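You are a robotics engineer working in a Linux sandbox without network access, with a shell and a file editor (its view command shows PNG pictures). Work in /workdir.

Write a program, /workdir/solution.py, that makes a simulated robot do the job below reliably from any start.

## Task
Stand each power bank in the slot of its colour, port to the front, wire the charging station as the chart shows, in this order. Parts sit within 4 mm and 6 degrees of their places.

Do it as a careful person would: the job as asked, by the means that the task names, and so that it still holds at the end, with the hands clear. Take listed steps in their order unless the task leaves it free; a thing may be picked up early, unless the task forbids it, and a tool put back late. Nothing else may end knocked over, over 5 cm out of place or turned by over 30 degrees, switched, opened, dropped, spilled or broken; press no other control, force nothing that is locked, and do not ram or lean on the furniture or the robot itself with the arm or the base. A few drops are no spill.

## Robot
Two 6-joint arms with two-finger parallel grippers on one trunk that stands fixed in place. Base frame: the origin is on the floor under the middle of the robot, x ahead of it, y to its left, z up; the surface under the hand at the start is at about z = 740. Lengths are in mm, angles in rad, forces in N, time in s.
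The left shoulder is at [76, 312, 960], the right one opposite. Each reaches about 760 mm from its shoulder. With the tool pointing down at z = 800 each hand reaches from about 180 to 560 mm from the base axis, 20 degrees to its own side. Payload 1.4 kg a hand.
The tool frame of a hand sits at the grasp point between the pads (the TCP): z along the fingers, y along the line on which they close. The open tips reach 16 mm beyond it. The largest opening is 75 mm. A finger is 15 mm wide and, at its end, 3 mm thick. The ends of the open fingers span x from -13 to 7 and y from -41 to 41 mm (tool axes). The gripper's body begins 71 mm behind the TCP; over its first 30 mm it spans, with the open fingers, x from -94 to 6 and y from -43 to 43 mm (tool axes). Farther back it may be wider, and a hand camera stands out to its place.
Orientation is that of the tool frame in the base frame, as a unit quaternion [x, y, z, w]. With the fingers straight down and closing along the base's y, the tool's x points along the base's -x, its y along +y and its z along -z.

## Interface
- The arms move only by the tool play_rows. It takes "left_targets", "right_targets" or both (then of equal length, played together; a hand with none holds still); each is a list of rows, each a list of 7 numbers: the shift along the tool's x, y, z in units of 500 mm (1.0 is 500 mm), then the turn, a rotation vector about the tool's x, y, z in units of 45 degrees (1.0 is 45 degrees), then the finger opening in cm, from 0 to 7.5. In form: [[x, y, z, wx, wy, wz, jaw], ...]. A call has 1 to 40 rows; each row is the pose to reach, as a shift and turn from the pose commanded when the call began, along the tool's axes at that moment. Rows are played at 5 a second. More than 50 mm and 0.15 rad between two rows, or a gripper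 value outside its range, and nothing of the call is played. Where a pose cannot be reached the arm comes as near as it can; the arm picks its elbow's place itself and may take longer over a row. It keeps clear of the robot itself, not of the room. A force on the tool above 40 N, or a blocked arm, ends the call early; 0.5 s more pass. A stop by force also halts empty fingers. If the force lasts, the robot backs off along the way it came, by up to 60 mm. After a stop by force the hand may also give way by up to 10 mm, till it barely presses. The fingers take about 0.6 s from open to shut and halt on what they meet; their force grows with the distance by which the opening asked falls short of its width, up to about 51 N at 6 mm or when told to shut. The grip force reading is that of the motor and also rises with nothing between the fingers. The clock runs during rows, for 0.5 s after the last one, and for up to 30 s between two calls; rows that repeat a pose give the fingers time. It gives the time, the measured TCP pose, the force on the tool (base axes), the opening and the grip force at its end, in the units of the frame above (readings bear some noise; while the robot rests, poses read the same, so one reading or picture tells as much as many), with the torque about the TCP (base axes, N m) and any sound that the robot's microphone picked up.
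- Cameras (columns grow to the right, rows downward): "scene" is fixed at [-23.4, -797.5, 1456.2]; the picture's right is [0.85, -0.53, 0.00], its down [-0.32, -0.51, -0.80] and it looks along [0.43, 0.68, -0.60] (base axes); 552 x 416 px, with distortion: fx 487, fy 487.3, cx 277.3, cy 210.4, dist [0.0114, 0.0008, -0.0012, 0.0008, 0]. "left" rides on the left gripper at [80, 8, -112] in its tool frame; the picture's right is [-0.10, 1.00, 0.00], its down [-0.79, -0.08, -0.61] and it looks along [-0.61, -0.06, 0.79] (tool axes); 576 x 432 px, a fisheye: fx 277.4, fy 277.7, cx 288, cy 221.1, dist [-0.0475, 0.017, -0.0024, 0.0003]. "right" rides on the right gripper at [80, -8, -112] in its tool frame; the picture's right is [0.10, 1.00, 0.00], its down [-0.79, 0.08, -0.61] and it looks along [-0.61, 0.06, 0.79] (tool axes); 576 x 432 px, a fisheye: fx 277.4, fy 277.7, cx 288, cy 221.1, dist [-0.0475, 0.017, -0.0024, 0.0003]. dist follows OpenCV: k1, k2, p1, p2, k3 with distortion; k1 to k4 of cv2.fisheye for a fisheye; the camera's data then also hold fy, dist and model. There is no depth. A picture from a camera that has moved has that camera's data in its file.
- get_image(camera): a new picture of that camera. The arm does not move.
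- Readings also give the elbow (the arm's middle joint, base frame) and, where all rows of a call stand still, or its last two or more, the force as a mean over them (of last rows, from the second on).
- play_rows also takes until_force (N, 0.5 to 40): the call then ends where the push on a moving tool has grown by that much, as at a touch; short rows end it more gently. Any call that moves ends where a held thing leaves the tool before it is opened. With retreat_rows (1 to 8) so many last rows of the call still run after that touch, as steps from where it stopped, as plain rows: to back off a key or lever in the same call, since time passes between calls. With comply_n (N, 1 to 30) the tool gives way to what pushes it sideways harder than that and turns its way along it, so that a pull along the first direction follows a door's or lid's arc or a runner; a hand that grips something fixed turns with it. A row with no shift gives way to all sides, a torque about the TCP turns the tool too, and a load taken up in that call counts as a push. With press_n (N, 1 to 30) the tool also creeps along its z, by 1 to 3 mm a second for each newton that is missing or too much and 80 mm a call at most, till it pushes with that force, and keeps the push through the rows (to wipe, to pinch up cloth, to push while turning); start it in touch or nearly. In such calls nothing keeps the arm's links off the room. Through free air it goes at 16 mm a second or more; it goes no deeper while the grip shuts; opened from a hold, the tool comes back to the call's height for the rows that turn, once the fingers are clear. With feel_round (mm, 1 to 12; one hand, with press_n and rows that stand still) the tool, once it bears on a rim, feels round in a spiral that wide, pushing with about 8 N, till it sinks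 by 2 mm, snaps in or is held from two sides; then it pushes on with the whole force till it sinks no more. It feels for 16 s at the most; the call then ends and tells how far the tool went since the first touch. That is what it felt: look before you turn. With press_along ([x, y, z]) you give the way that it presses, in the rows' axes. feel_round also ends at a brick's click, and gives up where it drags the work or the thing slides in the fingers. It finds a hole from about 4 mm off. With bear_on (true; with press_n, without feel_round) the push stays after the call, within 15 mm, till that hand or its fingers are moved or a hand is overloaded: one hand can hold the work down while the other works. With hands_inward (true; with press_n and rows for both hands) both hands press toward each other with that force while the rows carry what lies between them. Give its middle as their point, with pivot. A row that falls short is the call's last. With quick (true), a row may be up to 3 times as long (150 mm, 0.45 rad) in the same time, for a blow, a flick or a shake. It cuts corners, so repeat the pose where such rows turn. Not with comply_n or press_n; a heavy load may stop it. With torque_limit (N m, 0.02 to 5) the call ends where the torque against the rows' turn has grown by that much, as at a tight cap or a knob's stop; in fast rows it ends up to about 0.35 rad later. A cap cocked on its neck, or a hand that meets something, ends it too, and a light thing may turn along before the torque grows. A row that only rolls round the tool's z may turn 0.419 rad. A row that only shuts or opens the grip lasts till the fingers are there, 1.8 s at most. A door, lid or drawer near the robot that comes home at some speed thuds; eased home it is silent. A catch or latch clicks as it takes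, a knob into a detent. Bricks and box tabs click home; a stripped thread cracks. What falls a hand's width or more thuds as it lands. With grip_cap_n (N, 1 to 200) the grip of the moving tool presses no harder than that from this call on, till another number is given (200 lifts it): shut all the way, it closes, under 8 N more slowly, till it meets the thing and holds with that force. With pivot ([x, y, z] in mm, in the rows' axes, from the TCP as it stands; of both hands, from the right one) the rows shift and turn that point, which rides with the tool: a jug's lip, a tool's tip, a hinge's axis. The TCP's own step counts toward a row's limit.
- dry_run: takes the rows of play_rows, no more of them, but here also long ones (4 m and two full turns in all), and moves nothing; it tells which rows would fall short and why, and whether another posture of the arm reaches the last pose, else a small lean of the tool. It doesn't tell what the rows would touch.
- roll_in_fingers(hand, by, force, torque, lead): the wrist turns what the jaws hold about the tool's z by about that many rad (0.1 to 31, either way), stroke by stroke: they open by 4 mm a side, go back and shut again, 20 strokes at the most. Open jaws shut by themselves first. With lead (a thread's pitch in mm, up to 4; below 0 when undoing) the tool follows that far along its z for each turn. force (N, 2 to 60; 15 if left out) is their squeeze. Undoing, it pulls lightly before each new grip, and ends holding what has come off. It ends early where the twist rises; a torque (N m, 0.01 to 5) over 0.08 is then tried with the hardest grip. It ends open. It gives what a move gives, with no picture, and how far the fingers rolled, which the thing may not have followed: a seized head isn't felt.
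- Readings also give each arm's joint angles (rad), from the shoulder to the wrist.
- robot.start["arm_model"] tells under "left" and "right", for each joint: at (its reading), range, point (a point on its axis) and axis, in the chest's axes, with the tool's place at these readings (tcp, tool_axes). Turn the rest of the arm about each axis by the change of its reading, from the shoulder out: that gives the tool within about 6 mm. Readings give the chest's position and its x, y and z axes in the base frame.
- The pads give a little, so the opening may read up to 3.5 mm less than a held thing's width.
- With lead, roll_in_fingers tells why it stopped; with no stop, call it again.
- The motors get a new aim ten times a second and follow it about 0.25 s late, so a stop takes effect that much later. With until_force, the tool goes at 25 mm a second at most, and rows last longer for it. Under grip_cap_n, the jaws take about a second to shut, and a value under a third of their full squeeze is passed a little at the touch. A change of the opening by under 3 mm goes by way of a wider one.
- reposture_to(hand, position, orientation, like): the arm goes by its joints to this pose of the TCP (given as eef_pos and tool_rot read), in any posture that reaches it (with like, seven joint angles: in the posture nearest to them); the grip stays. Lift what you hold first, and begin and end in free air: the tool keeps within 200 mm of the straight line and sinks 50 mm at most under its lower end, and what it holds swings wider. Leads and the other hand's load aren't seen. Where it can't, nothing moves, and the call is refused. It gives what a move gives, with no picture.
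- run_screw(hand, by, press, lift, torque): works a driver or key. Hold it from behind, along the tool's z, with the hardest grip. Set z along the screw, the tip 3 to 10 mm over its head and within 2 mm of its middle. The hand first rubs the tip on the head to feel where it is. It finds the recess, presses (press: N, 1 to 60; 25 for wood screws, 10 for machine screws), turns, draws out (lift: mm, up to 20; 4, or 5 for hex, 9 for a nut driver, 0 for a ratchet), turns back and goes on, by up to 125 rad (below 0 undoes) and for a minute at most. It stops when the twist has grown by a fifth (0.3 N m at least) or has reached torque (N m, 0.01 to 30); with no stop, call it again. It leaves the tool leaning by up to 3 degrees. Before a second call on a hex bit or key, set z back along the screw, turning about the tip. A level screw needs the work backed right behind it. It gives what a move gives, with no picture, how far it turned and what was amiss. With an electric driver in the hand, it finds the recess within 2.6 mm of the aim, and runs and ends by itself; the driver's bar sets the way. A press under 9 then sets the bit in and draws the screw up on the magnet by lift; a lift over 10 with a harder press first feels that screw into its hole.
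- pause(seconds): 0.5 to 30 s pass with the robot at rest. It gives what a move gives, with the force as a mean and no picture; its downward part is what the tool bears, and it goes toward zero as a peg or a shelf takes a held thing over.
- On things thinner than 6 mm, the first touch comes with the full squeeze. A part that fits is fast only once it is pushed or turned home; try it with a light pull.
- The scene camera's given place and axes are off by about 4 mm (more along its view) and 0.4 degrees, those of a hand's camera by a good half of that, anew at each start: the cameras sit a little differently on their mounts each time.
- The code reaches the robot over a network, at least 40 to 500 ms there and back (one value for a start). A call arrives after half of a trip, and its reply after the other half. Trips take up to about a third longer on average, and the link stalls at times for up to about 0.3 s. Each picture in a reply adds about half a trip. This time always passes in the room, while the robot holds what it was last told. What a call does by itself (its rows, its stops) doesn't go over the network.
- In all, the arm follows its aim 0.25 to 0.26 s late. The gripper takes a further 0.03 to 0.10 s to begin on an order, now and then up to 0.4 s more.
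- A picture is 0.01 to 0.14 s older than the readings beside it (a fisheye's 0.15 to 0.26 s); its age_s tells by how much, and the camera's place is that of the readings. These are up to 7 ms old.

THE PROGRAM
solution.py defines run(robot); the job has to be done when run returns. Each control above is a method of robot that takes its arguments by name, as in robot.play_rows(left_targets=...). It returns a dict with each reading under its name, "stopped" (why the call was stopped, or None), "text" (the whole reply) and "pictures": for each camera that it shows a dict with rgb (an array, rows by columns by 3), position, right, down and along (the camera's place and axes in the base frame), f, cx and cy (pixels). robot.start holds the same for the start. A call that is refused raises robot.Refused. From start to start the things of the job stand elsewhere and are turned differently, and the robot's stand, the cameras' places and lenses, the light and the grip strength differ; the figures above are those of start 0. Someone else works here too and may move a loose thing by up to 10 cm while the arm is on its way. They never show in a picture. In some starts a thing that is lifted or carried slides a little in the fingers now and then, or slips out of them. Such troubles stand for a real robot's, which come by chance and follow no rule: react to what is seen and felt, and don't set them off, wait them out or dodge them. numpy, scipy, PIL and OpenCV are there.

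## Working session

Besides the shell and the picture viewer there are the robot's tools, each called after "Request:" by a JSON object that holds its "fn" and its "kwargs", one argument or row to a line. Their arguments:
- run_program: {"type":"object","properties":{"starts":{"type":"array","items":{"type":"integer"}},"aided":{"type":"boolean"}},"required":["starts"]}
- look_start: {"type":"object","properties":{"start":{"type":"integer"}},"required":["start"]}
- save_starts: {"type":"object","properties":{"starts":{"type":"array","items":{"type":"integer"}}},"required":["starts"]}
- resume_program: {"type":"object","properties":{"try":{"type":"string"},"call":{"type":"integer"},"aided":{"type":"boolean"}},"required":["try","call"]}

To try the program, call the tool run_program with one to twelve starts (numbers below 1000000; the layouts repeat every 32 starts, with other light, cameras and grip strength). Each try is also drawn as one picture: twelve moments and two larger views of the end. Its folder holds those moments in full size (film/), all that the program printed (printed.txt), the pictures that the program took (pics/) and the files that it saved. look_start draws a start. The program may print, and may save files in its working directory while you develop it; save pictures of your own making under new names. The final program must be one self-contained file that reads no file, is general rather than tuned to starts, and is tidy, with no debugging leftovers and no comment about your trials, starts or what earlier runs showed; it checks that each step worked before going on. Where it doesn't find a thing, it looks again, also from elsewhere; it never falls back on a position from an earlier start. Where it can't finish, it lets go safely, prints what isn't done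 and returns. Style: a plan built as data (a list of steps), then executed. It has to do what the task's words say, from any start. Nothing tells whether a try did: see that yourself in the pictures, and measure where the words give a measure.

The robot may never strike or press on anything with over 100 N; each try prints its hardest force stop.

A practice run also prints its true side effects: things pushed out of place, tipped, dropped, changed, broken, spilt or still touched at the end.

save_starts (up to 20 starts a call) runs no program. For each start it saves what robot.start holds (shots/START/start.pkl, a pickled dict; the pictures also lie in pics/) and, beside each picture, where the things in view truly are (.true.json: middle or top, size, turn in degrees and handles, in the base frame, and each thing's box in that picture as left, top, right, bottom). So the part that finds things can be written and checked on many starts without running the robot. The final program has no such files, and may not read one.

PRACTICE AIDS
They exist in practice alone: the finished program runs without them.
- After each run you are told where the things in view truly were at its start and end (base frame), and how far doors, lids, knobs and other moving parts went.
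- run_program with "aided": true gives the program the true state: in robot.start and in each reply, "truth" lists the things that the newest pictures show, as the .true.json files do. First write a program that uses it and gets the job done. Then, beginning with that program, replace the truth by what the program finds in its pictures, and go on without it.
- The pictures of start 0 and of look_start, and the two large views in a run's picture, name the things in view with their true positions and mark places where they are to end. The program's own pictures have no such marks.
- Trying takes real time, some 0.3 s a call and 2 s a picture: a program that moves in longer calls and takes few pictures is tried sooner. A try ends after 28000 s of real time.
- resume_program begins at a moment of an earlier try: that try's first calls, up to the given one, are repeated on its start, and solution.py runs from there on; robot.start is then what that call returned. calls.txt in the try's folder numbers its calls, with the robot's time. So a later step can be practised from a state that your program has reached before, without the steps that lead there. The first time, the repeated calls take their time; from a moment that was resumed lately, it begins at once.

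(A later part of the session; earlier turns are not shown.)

```bash
cd /workdir && cat src/60_sight.py
```

```text
# ---------------------------------------------------------------- finding things in a picture

PLAIN_PORT = 0.22
FARTHEST = 1100.0               # nothing of the job lies farther from the robot
TABLE_COLOUR = np.array([200.0, 190, 150])
LEAST_INK = {"red": 0.15, "green": 0.08, "blue": 0.1, "yellow": 0.17}


def corners(box):
    """Points on the edges of a box."""
    return grid(*np.linspace(box[0], box[1], 3).T)


class View:
    """A picture, where its camera stood, and the colours in it, judged against the table's."""

    def __init__(self, picture, camera):
        self.picture, self.camera = picture, camera
        self.station = None                 # the station's pose, if it shows
        spots = self.pixels(grid(np.arange(260, 700, 15), np.arange(-560, 600, 15), [TABLE]))
        spots = spots[picture.shows(spots)]
        samples = picture.nearest(picture.rgb, spots) if len(spots) > 20 else TABLE_COLOUR[None]
        warmth = (samples[:, 0] - samples[:, 2]) / (samples.sum(1) + 30)
        usual = (warmth > np.percentile(warmth, 30)) | (len(samples) == 1)
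        table = np.median(samples[usual], 0)
        inks = ink_maps(cv2.GaussianBlur(picture.rgb, (0, 0), 0.7) * (TABLE_COLOUR / np.maximum(table, 10)))
        light = ink_maps(TABLE_COLOUR)[4] - inks[..., 4]
        self.strengths = {ink: inks[..., INKS.index(ink)] / least for ink, least in LEAST_INK.items()}
        self.masks = {ink: strength > 1 for ink, strength in self.strengths.items()}
        coloured = np.any(list(self.masks.values()), 0)
        self.masks["dark"] = (light < -0.2) & ~coloured
        self.masks["pale"] = (inks[..., 5] > -0.03) & (light > -0.1) & ~coloured
        self.masks["bare"] = (np.abs(inks[..., 5] + 0.088) < 0.045) & (light > -0.2) & ~coloured

    def pixels(self, points):
        return self.picture.project(apply(inv(self.camera), points))

    def on_level(self, pixels, height):
        """Where the rays through these pixels meet the level so high above the table."""
        rays = self.picture.rays(pixels) @ self.camera[:3, :3].T
        lengths = (TABLE + height - self.camera[2, 3]) / np.minimum(rays[:, 2], -1e-3)
        return self.camera[:3, 3] + rays * lengths[:, None]

    def outline_of(self, T, boxes, margin):
        """A mask of these boxes, grown by `margin` mm, in the frame T."""
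        mask = np.zeros(self.picture.clear.shape, np.uint8)
        for box in boxes:
            points = apply(inv(self.camera) @ T, corners(box + [[-margin], [margin]]))
            points = points[points[:, 2] > 1]
            if len(points) > 2:
                hull = cv2.convexHull(np.round(self.picture.project(points)).astype(np.int32))
                cv2.fillConvexPoly(mask, hull, 1)
        return mask > 0

    def off_table(self, station):
        """A mask of all that lies beyond the table's top."""
        rows, columns = np.mgrid[:self.picture.size[1]:4, :self.picture.size[0]:4]
        places = apply(inv(station), self.on_level(np.c_[columns.ravel(), rows.ravel()] + 1.5, 0))[:, :2]
        outside = ((places < TABLE_TOP[0] + (-5, 8)) | (places > TABLE_TOP[1] - 8)).any(1)
        return cv2.resize(outside.reshape(rows.shape).astype(np.uint8), self.picture.clear.shape[::-1],
                          interpolation=cv2.INTER_NEAREST) > 0

    def rate(self, layer, probes, weights, places, unknown):
        """For each place (x, y, heading) on the table, the weighted sum of a layer at the probes."""
        cos, sin = np.cos(places[:, 2:]), np.sin(places[:, 2:])
        x, y, z = probes.T
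        pixels = self.pixels(np.stack([places[:, :1] + cos * x - sin * y, places[:, 1:2] + sin * x + cos * y,
                                       0 * cos + z + TABLE], -1))
        return np.where(self.picture.shows(pixels), self.picture.nearest(layer, pixels), unknown) @ weights

    def fit(self, shape, T, covariance, reaches=(6, 4, 2, 2)):
        """Fits a shape that lies near the pose T; the fit's pose is in the base frame."""
        fit = fit_shape(self.picture, shape, inv(self.camera) @ T, covariance, reaches)
        fit.pose = self.camera @ fit.pose
        return fit


def soft(mask, blur):
    return cv2.GaussianBlur(mask.astype(np.float32), (0, 0), blur)


def place_pose(place, height=0.0):
    return pose((place[0], place[1], TABLE + height), rz(place[2]))


def spot_station(view):
    """The likeliest pose of the station, by the colours of its parts."""
    probes = {ink: grid([10, 50, 90], [y - 14, y + 14], [25]) for ink, y in SLOTS.items()}
    layers = {ink: soft(ndimage.binary_dilation(view.masks[ink], iterations=3), 2) for ink in SLOTS}
    probes.update(pale=grid([10, 75], [-200, -130, -90, -30, 30, 90], [65]),
                  dark=grid([10, 50, 95], [-282, -242], [65]),
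                  bare=grid([-25], [-260, -165, -60, 0, 60, 150, 250], [0]))
    layers.update({ink: soft(view.masks[ink], 2) for ink in ("pale", "dark", "bare")})
    best = np.array([500.0, 20, 0])
    for steps in (grid(np.arange(-130, 131, 10), np.arange(-260, 261, 10), np.arange(-16, 17, 4) * DEG),
                  grid(np.arange(-10, 11, 2), np.arange(-10, 11, 2), np.arange(-4, 4.1, 1) * DEG)):
        places = best + steps
        scores = sum(view.rate(layers[ink], points, np.ones(len(points)), places, 0.4)
                     for ink, points in probes.items())
        best = places[scores.argmax()]
    return place_pose(best)


def spot_chart(views, station):
    """The likeliest pose of the chart's foot, by the leads that are drawn on it."""
    turn = np.linspace(0, np.pi, 11)
    probes = {ink: apply(CHART_LEAN, np.c_[0 * turn, (a + b + (a - b) * np.cos(turn)) / 2,
                                           163 - (160 - low) * np.abs(np.sin(turn)) ** 0.75])
              for ink, (a, b, low) in CHART_LINES.items()}
    layers = []
    for view in views:
        view = copy.copy(view)
        view.picture = view.picture.without(view.outline_of(station, np.r_[STATION.boxes, GAPS], 2))
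        for ink, points in probes.items():
            mask = view.masks[ink] & (view.picture.clear > 0)
            thin = mask & ~ndimage.binary_opening(mask, np.ones((7, 7)))
            layers.append((view, points, ndimage.distance_transform_edt(~thin)))
    best = np.r_[apply(station, (220, 0, 0))[:2], heading(station)]
    for step, count, width in ((16, 8, 8), (5, 4, 4), (1.5, 3, 2)):
        span = np.arange(-count, count + 1) * step
        places = best + grid(span, span, span * 0.2 * DEG)
        scores = sum(view.rate(np.exp(-distance / width), points, np.ones(len(points)), places, 0.3)
                     for view, points, distance in layers)
        best = places[scores.argmax()]
    return place_pose(best)


def thick_spots(view, mask, height, least, most, spacing):
    """Places above the table where the mask is between `least` and `most` mm in radius."""
    depth = cv2.distanceTransform((mask & (view.picture.clear > 0)).astype(np.uint8), cv2.DIST_L2, 5)
    depth = cv2.GaussianBlur(depth, (0, 0), 1.0)
    rows, columns = np.nonzero((depth == cv2.dilate(depth, np.ones((5, 5), np.uint8))) & (depth > 1.3))
    if not len(rows):
        return []
    points = view.on_level(np.c_[columns, rows], height)
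    radii = depth[rows, columns] * np.linalg.norm(points - view.camera[:3, 3], axis=1) / view.picture.focal[0]
    spots = []
    for i in np.argsort(-radii):
        if least < radii[i] < most and np.hypot(*points[i, :2]) < FARTHEST \
                and all(np.linalg.norm(points[i] - p) > spacing for p in spots):
            spots.append(points[i])
    return spots


def spot_bank(view, bank, hidden):
    """The best fit of this bank anywhere on the table in the view, or None."""
    mask = view.masks[bank.ink] & ~hidden
    tint = (view.strengths[bank.ink] > 0.2) & ndimage.binary_dilation(mask, iterations=25) & ~hidden
    layer = 0.4 * soft(mask, 1.0) + 0.6 * soft(tint, 1.0) + 0.5 * hidden
    coarse = grid(np.arange(-36, 37, 9), np.arange(-36, 37, 9), np.arange(0, 180, 7.5) * DEG)
    fine = grid(np.arange(-8, 9, 2), np.arange(-8, 9, 2), np.arange(-8, 9, 2) * DEG)
    fits = []
    for stance, share, found in ((ON_EDGE[0], 0.55, 25), (FLAT[0], 0.68, 36), (ON_END[0], 0.68, 36)):
        size, guesses = np.abs(stance @ BANK), []
        inside = grid(np.linspace(-0.46, 0.46, 7), [-0.4, 0.4], [0.07, 0.5, 0.95]) * size
        for spot in thick_spots(view, mask, size[2] / 2, 7, 45, 30)[:3]:
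            places = np.r_[spot[:2], 0] + coarse
            places = places[view.rate(layer, inside, np.ones(len(inside)), places, 0.5).argmax()] + fine
            scores = view.rate(layer, inside, np.ones(len(inside)), places, 0.5)
            guesses.append(places[scores > scores.max() - 0.3].mean(0))
        if has_fallen(bank) and abs(upright(bank)[1][2] - size[2]) < 1:
            guesses.append(np.r_[bank.pose[:2, 3], heading(upright(bank)[0])])
        doubt = spread(np.abs([10, 10, 2] @ stance), np.abs([1, 1, 10] @ stance))
        for guess in guesses:
            for twist in (0, -12, 12, -24, 24):
                T = place_pose(guess, size[2] / 2) @ pose(axes=rz(twist * DEG) @ stance)
                fit = view.fit(bank.shape, T, doubt, (10, 7, 4, 2, 2))
                if fit.share > share and fit.found > found:
                    fits.append(fit)
                if not 0.3 < fit.share < 0.8:
                    break
    return max(fits, key=lambda fit: fit.found * fit.share, default=None)


class Silhouette:
    """What a view shows of a bank. `alike` marks where other things of its colour show."""

    def __init__(self, view, ink, hidden, alike):
        self.view, self.alike = view, alike
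        mask = view.masks[ink] & ~alike & (view.picture.clear > 0)
        solid = ndimage.binary_opening(view.strengths[ink] > 0.45, np.ones((7, 7)))
        self.layer = np.maximum(soft(solid * (1 - 0.3 * alike), 1.0), 0.25 * hidden)
        self.rays = np.zeros((0, 3))
        for spot in thick_spots(view, mask, 25, 5, 45, 30)[:1]:
            solid &= ~alike & (view.picture.clear > 0)
            parts = ndimage.label(solid)[0]
            pixels = np.argwhere(mask & solid)[:, ::-1]
            pixels = pixels[np.linalg.norm(view.on_level(pixels, 25) - spot, axis=1) < 40]
            pixels = np.argwhere(np.isin(parts, view.picture.nearest(parts, pixels)))[:, ::-1]
            self.rays = view.picture.rays(pixels[::len(pixels) // 80 + 1]) @ view.camera[:3, :3].T

    def rate(self, places, axes):
        """For poses of the bank, from 0 to 1: how much of it lies on the silhouette, and how much of that it covers."""
        probes = grid(np.linspace(-1, 1, 5), [-1, 1], [-1, 0, 1]) * (BANK / 2 - 3)
        probes = places[:, None] + probes @ axes.swapaxes(1, 2)
        pixels, picture = self.view.pixels(probes), self.view.picture
        inside = np.where(picture.shows(pixels), picture.nearest(self.layer, pixels), 0.8).mean(1)
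        eyes, ways = (self.view.camera[:3, 3] - places)[:, None] @ axes, self.rays @ axes + 1e-9
        middles, halves = -eyes / ways, (BANK / 2 + 1) / np.abs(ways)
        covered = ((middles - halves).max(2) < (middles + halves).min(2)).mean(1)
        lowest = probes[..., 2].min(1) - TABLE
        return (inside + covered) / 2 - np.maximum(0, -lowest) / 60 - np.maximum(0, lowest - 5) / 1500


def spot_tumbled(silhouettes, shape, others):
    """The fit of a bank that best suits these silhouettes, however it lies; `others` are fits that compete."""
    def rate(places, axes):
        return np.mean([one.rate(places, axes) for one in silhouettes], 0)

    view, way, random = copy.copy(silhouettes[-1].view), silhouettes[-1].rays.mean(0), np.random.default_rng(0)
    places = view.on_level(view.pixels(view.camera[:3, 3] + way), random.uniform(10, 90, 4000))
    axes = Rotation.from_quat(random.normal(size=(4000, 4))).as_matrix()
    best = np.argsort(-rate(places, axes))[:40]
    for step in (12, 10, 8, 6, 4, 3, 2, 1.5, 1):
        steps = step * random.normal(size=(1600, 6)) * (np.arange(1600) >= 40)[:, None]
        places = np.tile(places[best], (40, 1)) + 0.7 * steps[:, :3]
        axes = np.tile(axes[best], (40, 1, 1)) @ Rotation.from_rotvec(steps[:, 3:] * DEG).as_matrix()
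        scores = rate(places, axes)
        best = 40 * scores.reshape(40, 40).argmax(0) + np.arange(40)
    view.picture = view.picture.without(silhouettes[-1].alike)
    fits = others + [view.fit(shape, pose(places[i], axes[i]), spread(2, 2), (5, 3, 2, 2))
                     for i in best[np.argsort(-scores[best])[:8]]]
    poses = np.array([fit.pose for fit in fits])
    scores = rate(poses[:, :3, 3], poses[:, :3, :3]) + [0.05 * fit.share for fit in fits]
    return fits[scores.argmax()] if scores.max() > 0.88 else None


def spot_slotted(view, bank, guesses):
    """The best fit of a bank that is in a slot, near one of these poses, or None."""
    shape, top = slotted_bank_shape(bank.ink), grid(np.linspace(-44, 44, 9), [-6, 0, 6], [BANK[2] / 2])
    fits = []
    for T in guesses:
        fit = view.fit(shape, T, spread((3, 2, 3), (1, 3, 1)))
        pixels = view.pixels(apply(fit.pose, top))
        tinted = view.picture.nearest(view.strengths[bank.ink], pixels[view.picture.shows(pixels)]) > 0.2
        if fit.share > 0.55 and fit.found > 15 and len(tinted) > 9 and tinted.mean() > 0.9:
            fits.append(fit)
    return max(fits, key=lambda fit: fit.share, default=None)


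def spot_port(view, ink, T):
    """Looks for the port on the end of a bank that faces along the -x of T.

    Returns how plainly it shows (0 to 1) and its place across and up that end; None if that isn't in view.
    """
    eye = apply(inv(T), view.camera[:3, 3]) - BANK_PORT
    ys, zs = np.arange(-8.5, 8.6, 0.5), np.arange(-13, 17.1, 0.5)
    pixels = view.pixels(apply(T, BANK_PORT + grid([0], ys, zs))).reshape(len(ys), len(zs), 2)
    if np.linalg.norm(eye) > min(330, -eye[0] / 0.4) or not view.picture.shows(pixels).all():
        return None
    strength = ink_maps(view.picture.colours(pixels))[..., INKS.index(ink)]
    usual = np.median(strength, axis=1, keepdims=True)
    if np.median(usual) < LEAST_INK[ink]:
        return None
    lack = np.clip((usual - strength) / np.median(usual), -0.2, 1).astype(np.float32)
    patch = cv2.blur(lack, (7, 19), borderType=cv2.BORDER_CONSTANT)
    plain = patch - np.maximum(np.roll(patch, 10, 1), np.roll(patch, -10, 1)).clip(0)
    i, j = np.unravel_index(plain.argmax(), plain.shape)
    weights = np.clip(lack - 0.2, 0, 0.5) * (np.abs(zs - zs[j]) < 4.5) + 1e-9
    return plain[i, j], weights.sum(1) @ ys / weights.sum(), weights.sum(0) @ zs / weights.sum()


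def is_upside_down(view, T):
    """Tells if the larger line of lettering plainly shows below the smaller on the broad side of a bank at T."""
    eye, zs = apply(inv(T), view.camera[:3, 3]), np.arange(-17, 17.1, 0.5)
    pixels = view.pixels(apply(T, grid(np.arange(-20, 21), [np.sign(eye[1]) * BANK[1] / 2], zs)))
    if np.linalg.norm(eye) > min(330, abs(eye[1]) / 0.5) or not view.picture.shows(pixels).all():
        return False
    light = np.log(view.picture.colours(pixels.reshape(-1, len(zs), 2)).min(2).mean(0) + 20)
    lines = np.convolve(light, np.repeat([-1 / 8, 0, 1 / 9, 0, -1 / 8], [4, 6, 9, 6, 4]), "valid")
    lower, upper = max(zip(lines, lines[25:]), key=sum)
    return upper > 0.01 and lower > 1.3 * upper + 0.02


PLUG_PROBES = np.r_[np.c_[grid([-10, -5, 0, 5, 10], [-3, 0, 3], [5]), np.ones(15)],
                    np.c_[grid([-16, -20, -25, -30], [0], [4]), np.full(4, 2.0)],
                    np.c_[grid([19, 22, 25], [0], [4]), np.full(3, -2.0)],
                    np.c_[grid([-8, 8], [-14, 14], [4]), np.full(4, -1.0)],
                    np.c_[grid([-22], [-9, 9], [4]), np.full(2, -1.5)]]


def fit_plug(view, kinds, ink, T):
    """The best (kind, fit) of a plug that lies near this pose: flat, on its edge, or held aslant by its cable."""
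    def fits(*rolls):
        return [(kind, view.fit(plug_shape(kind, ink), T @ pose(axes=rx(roll * DEG)),
                                spread((4, 3, 3), (15 if roll % 90 else 3, 6, 6)), (5, 3, 2, 2)))
                for kind in kinds for roll in rolls if kind != "round" or not roll]

    def worth(pair):
        return pair[1].share - 0.1 * min(1, 2 * abs(pair[1].pose[2, 1]))

    best = max(fits(0, 90), key=worth)
    return max([best] + fits(45, -45), key=worth) if 0.55 < best[1].share < 0.9 else best


def spot_plugs(view, kinds, ink, hidden):
    """All plugs of these kinds and this ink that lie in the view, as (kind, fit), the best first."""
    mask = view.masks[ink] & ~hidden
    layer = soft(mask, 0.8)
    around = grid(np.arange(-14, 15, 2), np.arange(-14, 15, 2), np.arange(0, 360, 8) * DEG)
    found = []
    for spot in thick_spots(view, mask, 5, 3.6, 18, 14)[:10]:
        places = around + np.r_[spot[:2], 0]
        scores = view.rate(layer, PLUG_PROBES[:, :3], PLUG_PROBES[:, 3], places, 0.3)
        change = places - places[scores.argmax()]
        rivals = [True, np.cos(change[:, 2]) < -0.5, np.hypot(*change[:, :2].T) > 11]
        fits = [fit_plug(view, kinds, ink, place_pose(places[i], 5))
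                for i in [(scores * among).argmax() for among in rivals]
                if scores[i] > max(12, scores.max() - 7)]
        found += [(kind, fit) for kind, fit in fits if fit.share > 0.55 and fit.found > 15]
    found.sort(key=lambda pair: -pair[1].share)
    return [(kind, fit) for i, (kind, fit) in enumerate(found)
            if all(apart(fit.pose, other.pose) > 12 for _, other in found[:i])]
```

```bash
cd /workdir && cat src/80_job.py
```

```text
# ---------------------------------------------------------------- looking and moving about

PARKED = {"left": np.array([25, -12, 95, 72, 0, 0]) * DEG, "right": np.array([-25, -12, 95, 72, 0, 0]) * DEG}
FIRST_VIEWS = [(30, 40, -15, 25, 350), (20, 150, -60, 25, 330), (20, 260, 0, 10, 320)]   # x, y, yaw, lean, range
SEARCH_SPOTS = np.r_[grid([-120], [-480, -300, -120, 60, 240, 420]), grid([50, 230], [-480, 420]),
                     [(230, 250), (150, -330), (150, 0)]]
LEVELS = [70, 100, 140, 190, 260, 330]      # heights at which the fingertips may travel
CELL = 4.0


class Workplace:
    """The two arms, the station, and what is known of the loose things."""

    def __init__(self, robot):
        self.link, self.bearings = Link(robot), Bearings()
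        self.arms = {hand: Arm(self.link, hand, self.bearings) for hand in SHOULDERS}
        self.banks = {ink: Thing("bank", ink) for ink in SLOTS}
        self.leads = {ink: [Thing("large", ink), Thing("small", ink)] for ink in LEAST_INK}
        self.leads["dark"] = [Thing("round", "dark"), Thing("round", "dark")]
        self.cells = np.stack(np.meshgrid(*[np.arange(*span, CELL) for span in TABLE_TOP.T], [0], indexing="ij"),
                              -1)[:, :, 0]
        self.bare = np.zeros(self.cells.shape[:2], bool)        # where the table was last seen empty
        self.last_places = {}                                   # about where things are whose pose is lost
        self.station_known = self.surveyed = False
        self.chart = pose((200, 0, 0))                          # in the station's frame
        self.active = None

    @property
    def station(self):
        return self.bearings.station

    def things(self):
        return list(self.banks.values()) + [plug for lead in self.leads.values() for plug in lead]

    def partner(self, plug):
        return next(other for other in self.leads[plug.ink] if other is not plug)

    def slot(self, bank):
        return self.station @ pose(IN_SLOT + (0, SLOTS[bank.ink], 0))

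    def place_of(self, thing):
        return self.last_places.get(thing) if thing.pose is None else thing.pose[:3, 3]

    def lose(self, thing, place):
        """Notes that a thing now lies somewhere near this place."""
        thing.pose, thing.silhouettes, self.last_places[thing] = None, [], np.r_[place[:2], TABLE]

    def port_y(self, port):
        if port in HUB_PORTS:
            return HUB_PORTS[port][1]
        return OTHER_PORTS[port] if port in OTHER_PORTS else SLOTS[port.split()[0]]

    def mouth(self, port):
        """A frame in the mouth of a port, with x pointing into it."""
        if port.endswith("bank"):
            return self.banks[port.split()[0]].pose @ pose(BANK_PORT)
        return self.station @ pose((0, self.port_y(port), PORT_HEIGHT))

    def home(self, thing):
        return self.slot(thing) if thing.is_bank else self.mouth(thing.port) @ pose((-thing.size[0] / 2, 0, 0))

    def local(self, point):
        return apply(inv(self.station), point)

    def standing(self, *ignored):
        """The things that stand in the way: banks, and plugs that are in their ports."""
        held = [arm.held for arm in self.arms.values()]
        return [thing for thing in self.things() if thing.pose is not None and (thing.is_bank or thing.placed)
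                and thing not in ignored and thing not in held]

    def obstacles(self, *ignored):
        """What stands on the table, as (pose, boxes in that frame)."""
        chart = self.station @ self.chart
        return [(self.station, STATION.boxes), (chart @ CHART_LEAN, CHART_BOARD), (chart, CHART_FOOT)] \
            + [(thing.pose, thing.shape.boxes[:3]) for thing in self.standing(*ignored)]

    def room(self, *ignored):
        known = self.obstacles(*ignored) + [(self.station, np.r_[RACK, WALL])] if self.station_known else []
        return Room([(np.eye(4), ROBOT_BODY)] + known)

    def is_bare(self, points):
        cells = np.round((self.local(points)[:, :2] - TABLE_TOP[0]) / CELL).astype(int)
        return ((cells >= 0) & (cells < self.bare.shape)).all() and self.bare[cells[:, 0], cells[:, 1]].all()

    # ---- moving

    def balls(self, arm, opening=None):
        opening = max(arm.jaw, arm.opening) if opening is None else opening
        if arm.held is None:
            return hand_balls(opening)
        return np.r_[hand_balls(arm.opening), thing_balls(arm.held, arm.hold)]

    def use(self, arm):
        """Gets the other arm out of the way."""
        if self.active not in (None, arm):
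            self.move(self.active, PARKED[self.active.hand], rest=0)
        self.active = arm

    def move(self, arm, q, jaw=None, rest=3, height=0):
        """Takes the arm through free air to these joint angles, by the lowest clear way above `height`."""
        room, balls, start = self.room(), self.balls(arm, max(arm.jaw, jaw or 0)), arm.joints

        def gap(posture):
            T = arm.tool_at(posture)
            return min(room.clearance(T, balls), over_table(T, balls))

        def tip(posture):
            return apply(arm.tool_at(posture), FINGERTIP)

        def wanted(posture):
            return min(25, *[least + 0.35 * np.hypot(*(tip(posture) - place)[:2]) for place, least in ends])

        def climb(posture, level):
            rise = TABLE + level - tip(posture)[2]
            return [posture] + [raised(arm, posture, part) for part in np.arange(rise, 5, -90)[::-1]]

        ends = [(tip(end), gap(end) - 3) for end in (start, q)]
        tethered = arm.held is not None and not arm.held.is_bank and self.partner(arm.held).placed
        ways = []
        for level in [height] + [level for level in LEVELS[:3 if tethered else None] if level > height]:
            path = swing(climb(start, level) + climb(q, level)[::-1])
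            gaps = np.array([gap(posture) for posture in path])
            shortfall = max(0, ([wanted(posture) for posture in path] - gaps).max())
            if gaps.min() > min(6, ends[0][1], ends[1][1]) - 4:
                ways.append((shortfall ** 2 / 10 + level / 30, path))
            if ways and shortfall < 3:
                break
        if not ways:
            raise Trouble(f"no clear way for the {arm.hand} arm")
        arm.follow(min(ways, key=lambda way: way[0])[1], rest, jaw)
        if rest and apart(arm.tool, arm.tool_at(q)) > 30:
            arm.play([arm.joints])
            raise Trouble(f"the {arm.hand} arm was held up")

    def park(self):
        for arm in self.arms.values():
            try:
                self.move(arm, PARKED[arm.hand])
            except Trouble:
                arm.take_aim(PARKED[arm.hand])

    def go(self, arm, T, **options):
        q = arm.reach(T)
        self.use(arm)
        self.move(arm, q, **options)

    # ---- looking

    def look(self, arm):
        """Takes a picture, and takes fresh bearings from the station if it shows."""
        picture = Picture(self.link.call("get_image", camera=arm.hand)["pictures"][arm.hand])
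        if arm.mount is None:
            self.find_fingers(arm, picture)
        for part in hand_parts(arm.opening):
            picture.cover(apply(inv(arm.mount), part), 1)
        view = View(picture, arm.camera)
        if not self.station_known:
            station = spot_station(view)
            self.bearings.state[[0, 1, 3]] = *station[:2, 3], heading(station)
        if self.sight_station(arm, view):
            view.station = self.station
        view.camera = arm.camera
        points = apply(self.station, self.cells)
        pixels = view.pixels(points)
        seen = picture.shows(pixels) & (np.linalg.norm(points - view.camera[:3, 3], axis=-1) < 450)
        self.bare[seen] = picture.nearest(ndimage.binary_erosion(view.masks["bare"]), pixels[seen])
        return view

    def find_fingers(self, arm, picture):
        """Finds how the camera really sits on the hand."""
        given, shape = inv(picture.camera) @ arm.read_pose, finger_shape(arm.opening)
        fit = fit_shape(picture, shape, best_swing(picture, shape, given, 12), spread(2.5, 0.3),
                        (6, 4, 3, 2, 2), given)
        if fit.share < 0.7:
            raise Trouble(f"the {arm.hand} fingers don't show well")
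        arm.mount = inv(fit.pose)

    def sight_station(self, arm, view):
        """Fits the station and the banks in its slots to a view, and corrects the bearings by it."""
        banks = [bank for bank in self.banks.values() if bank.placed]
        shape = station_shape(*[(bank.ink, round(self.local(bank.pose[:3, 3])[1], 1)) for bank in banks])
        hidden = np.zeros(view.picture.clear.shape, bool)
        for thing in self.standing(*banks):
            hidden |= view.outline_of(thing.pose, thing.shape.boxes, 2)
        if arm.held is not None:
            hidden |= view.outline_of(arm.tool @ arm.hold, arm.held.shape.boxes, 2)
        picture, before = view.picture.without(hidden), self.station
        expected, doubt = inv(arm.camera) @ before, self.bearings.doubt(arm)
        unsure = np.sqrt(np.trace(doubt[:3, :3])) > 9
        for rough in (True,) if unsure else (False, True):
            seen = best_swing(picture, shape, expected, 35 if unsure else 15, (-4, -2, 0, 2, 4)) \
                if rough else expected
            fit = fit_shape(picture, shape, seen, 9 * doubt + spread(2, 0.5),
                            (10, 8, 6, 4, 3, 2, 2) if unsure else (6, 4, 2, 2), expected)
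            if fit.share > 0.55 and fit.found > (90 if unsure else 40):
                self.bearings.correct(arm, fit)
                self.station_known = True
                for thing in self.things():
                    if thing.pose is not None:
                        thing.pose = self.station @ inv(before) @ thing.pose
                return True
        return False

    def survey(self):
        """Shows both cameras the station from several sides, and notes the things that they see."""
        views = []
        for arm in self.arms.values():
            arm.take_aim(PARKED[arm.hand])
        for hand, side in (("right", -1), ("left", 1)):
            for x, y, yaw, lean, distance in FIRST_VIEWS:
                station = self.station if self.station_known else pose((480, 0, TABLE))
                try:
                    self.go(self.arms[hand], viewpoint(apply(station, (x, side * y, 0)), side * yaw * DEG,
                                                       lean * DEG, distance), jaw=WIDE_OPEN)
                    views.append(self.look(self.arms[hand]))
                except Trouble:
                    continue
        views = [view for view in views if view.station is not None]
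        if len(views) < 3 or any(arm.mount is None for arm in self.arms.values()):
            raise Trouble("the station wasn't found")
        for view in views:
            view.camera, view.station = self.station @ inv(view.station) @ view.camera, self.station
        self.chart = inv(self.station) @ spot_chart(views, self.station)
        for view in views:
            for things in [[bank] for bank in self.banks.values()] + list(self.leads.values()):
                self.spot(view, things, farthest=480)
        self.surveyed = True

    def look_from(self, poses, point, ignored=()):
        """Takes a picture from the first of these (arm, tool pose) that has a free view of the point."""
        room, balls, blocking = self.room(), hand_balls(WIDE_OPEN), self.room(*ignored)
        for arm, T in poses:
            ray = np.c_[np.linspace(point, apply(T, EYE), 16)[1:], np.zeros(15)]
            if arm.joints_for(T, 2 * DEG) is not None and over_table(T, balls) > 30 \
                    and room.clearance(T, balls) > 20 and blocking.clearance(np.eye(4), ray) > 3:
                with contextlib.suppress(Trouble):
                    self.go(arm, T, jaw=WIDE_OPEN)
                    return self.look(arm)
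        return None

    def look_at(self, point, distance=230, turn=0, ignored=(), steep=False):
        """Brings the nearer camera to where it sees this point well, and takes a picture."""
        ways = sorted(grid([0, 60, 120], [-5, 10, 25, 40][not steep:], [0, -30, 30, -60, 60]),
                      key=lambda way: way[0] / 3 + way[1] + abs(way[2] - turn))
        return self.look_from(
            ((arm, viewpoint(point, bearing(arm, point) / 2 + yaw * DEG, lean * DEG, distance + farther))
             for arm in self.nearest_arms(point) for farther, lean, yaw in ways), point, ignored)

    def look_for_port(self, bank):
        """Looks at one end of a bank, to tell which of them has the port."""
        ways = sorted(grid([0, 1], [0, -20, 20, -40, 40], [30, 40, 20], [210, 270]),
                      key=lambda way: abs(way[1]) + abs(way[2] - 30) + way[3] / 4)
        middle = bank.pose[:3, 3]
        for skipped in range(2):
            poses = [(arm, viewpoint(apply(bank.pose, BANK_PORT * (1 - 2 * back)),
                                     heading(bank.pose) + (180 * back + yaw) * DEG, lean * DEG, distance))
                     for back, yaw, lean, distance in ways[24 * skipped:] for arm in self.nearest_arms(middle)]
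            view = self.look_from(poses, middle, [bank])
            if view is None or not self.spot(view, [bank]) or bank.port_seen:
                return

    def nearest_arms(self, point):
        return sorted(self.arms.values(), key=lambda arm: np.linalg.norm(point - SHOULDERS[arm.hand])
                      - 90 * (arm is self.active))

    def hidden(self, view, wanted):
        """The part of a picture that the station, the chart or other things fill."""
        hidden = view.outline_of(self.station, GAPS if wanted[0].ink == "dark" else [], 2)
        if not wanted[0].is_bank:
            hidden |= view.off_table(self.station)
        for T, boxes in self.obstacles(*wanted):
            hidden |= view.outline_of(T, boxes, 8 if boxes is CHART_BOARD else 2)
        return hidden

    def fit_bank(self, view, bank, hidden):
        """The best fit of a bank: on the table, in its slot, or else, by the latest views, lying anyhow."""
        fits = [spot_bank(view, bank, hidden)]
        if bank.pose is not None and apart(bank.pose, self.slot(bank)) < 25:
            fits.append(spot_slotted(view, bank, [bank.pose, self.slot(bank) @ pose((0, 0, 4), ry(5 * DEG))]))
        fits = sorted(filter(None, fits), key=lambda fit: -fit.share)
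        if bank.tries and not (fits and fits[0].share > 0.88):
            alike = view.outline_of(self.station, STATION.boxes[STATION.box_inks == INKS.index(bank.ink)], 2) \
                | view.outline_of(self.station @ self.chart @ CHART_LEAN, CHART_BOARD, 8)
            silhouette = Silhouette(view, bank.ink, hidden, alike)
            if len(silhouette.rays) > 30:
                bank.silhouettes = bank.silhouettes[-2:] + [silhouette]
                fits.insert(0, spot_tumbled(bank.silhouettes, bank.shape, fits))
        return next(filter(None, fits), None)

    def spot(self, view, things, farthest=np.inf):
        """Looks for a bank, or for the loose plugs of a lead, in a view. Returns those that it saw.

        With `farthest`, only a sighting that is nearer than that and than the last one counts.
        """
        hidden = self.hidden(view, things)
        if things[0].is_bank:
            fit = self.fit_bank(view, things[0], hidden)
            sightings = [] if fit is None else [("bank", fit)]
        else:
            sightings = spot_plugs(view, sorted({plug.kind for plug in things}), things[0].ink, hidden)
        seen = []
        for kind, fit in sightings:
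            distance, place = apart(fit.pose, view.camera), apply(inv(self.station), fit.pose[:3, 3])
            alike = [thing for thing in things if thing.kind == kind and thing not in seen]
            if not alike or (np.abs(place[:2] - TABLE_TOP.mean(0)) > np.ptp(TABLE_TOP, axis=0) / 2 + 10).any():
                continue
            thing = min(alike, key=lambda one: 25 if one.pose is None else apart(one.pose, fit.pose))
            if distance < farthest and (farthest == np.inf or thing.pose is None or distance < thing.range):
                thing.pose = self.facing(view, thing, levelled(thing, fit.pose, view.camera[:3, 3]))
                thing.range = distance
                seen.append(thing)
        return seen

    def facing(self, view, thing, T):
        """Of the poses in which a bank has the same outline, the one that suits its port and its lettering."""
        if not thing.is_bank:
            return T

        def likeness(A, B):
            return np.trace(A[:3, :3].T @ B[:3, :3])

        alike = [T @ turn @ pose(axes=roll) for turn in (np.eye(4), HALF_TURN) for roll in ON_EDGE]
        same = thing.pose is not None and apart(T, thing.pose) < 25 \
            and max(likeness(one, thing.pose) for one in alike) > 2.5
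        T = max(alike, key=lambda one: likeness(one, thing.pose if same else self.station))
        thing.port_seen &= bool(same)
        if thing.tries and is_upside_down(view, T):
            T = T @ pose(axes=ON_EDGE[1])
        for one in (T, T @ HALF_TURN):
            port = spot_port(view, thing.ink, one)
            if port is not None and not 0.5 * PLAIN_PORT < port[0] < 1.5 * PLAIN_PORT:
                thing.port_seen = True
                return one if port[0] > PLAIN_PORT else one @ HALF_TURN
        return T

    def spot_at(self, place, things, distance, turn):
        view = self.look_at(place, distance, turn, things)
        return [] if view is None else self.spot(view, things)

    def find(self, wanted, turn=0):
        """Looks closely at a bank or at loose plugs of a lead; searches the table if they aren't there.

        Returns those of the wanted things that it saw.
        """
        first = wanted[0]
        known = [self.place_of(thing) for thing in wanted if self.place_of(thing) is not None]
        if not first.is_bank and self.partner(first).placed:
            known.append(self.partner(first).pose[:3, 3] * [1, 1, 0] + TABLE * UP - 90 * self.station[:3, 0])
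        spots = sorted(apply(self.station, np.c_[SEARCH_SPOTS, np.zeros(len(SEARCH_SPOTS))]),
                       key=lambda spot: np.linalg.norm(spot - (known + [self.station[:3, 3]])[0]))
        looks = [(place, 230 if first.pose is not None else 280, turn) for place in known[:1]]
        looks += [(place, 300, turn + 40) for place in known]
        for place, distance, yaw in looks + [(spot, 300, yaw) for yaw in (turn, -50) for spot in spots]:
            seen = self.spot_at(place, wanted, distance, yaw)
            if seen and all(one.range > 330 or has_fallen(one) or len(one.silhouettes) == 1 for one in seen):
                seen = self.spot_at(min(seen, key=wanted.index).pose[:3, 3], wanted, 230, yaw - 45) or seen
            if seen:
                return seen
        raise Trouble(f"the {first} wasn't found")
```

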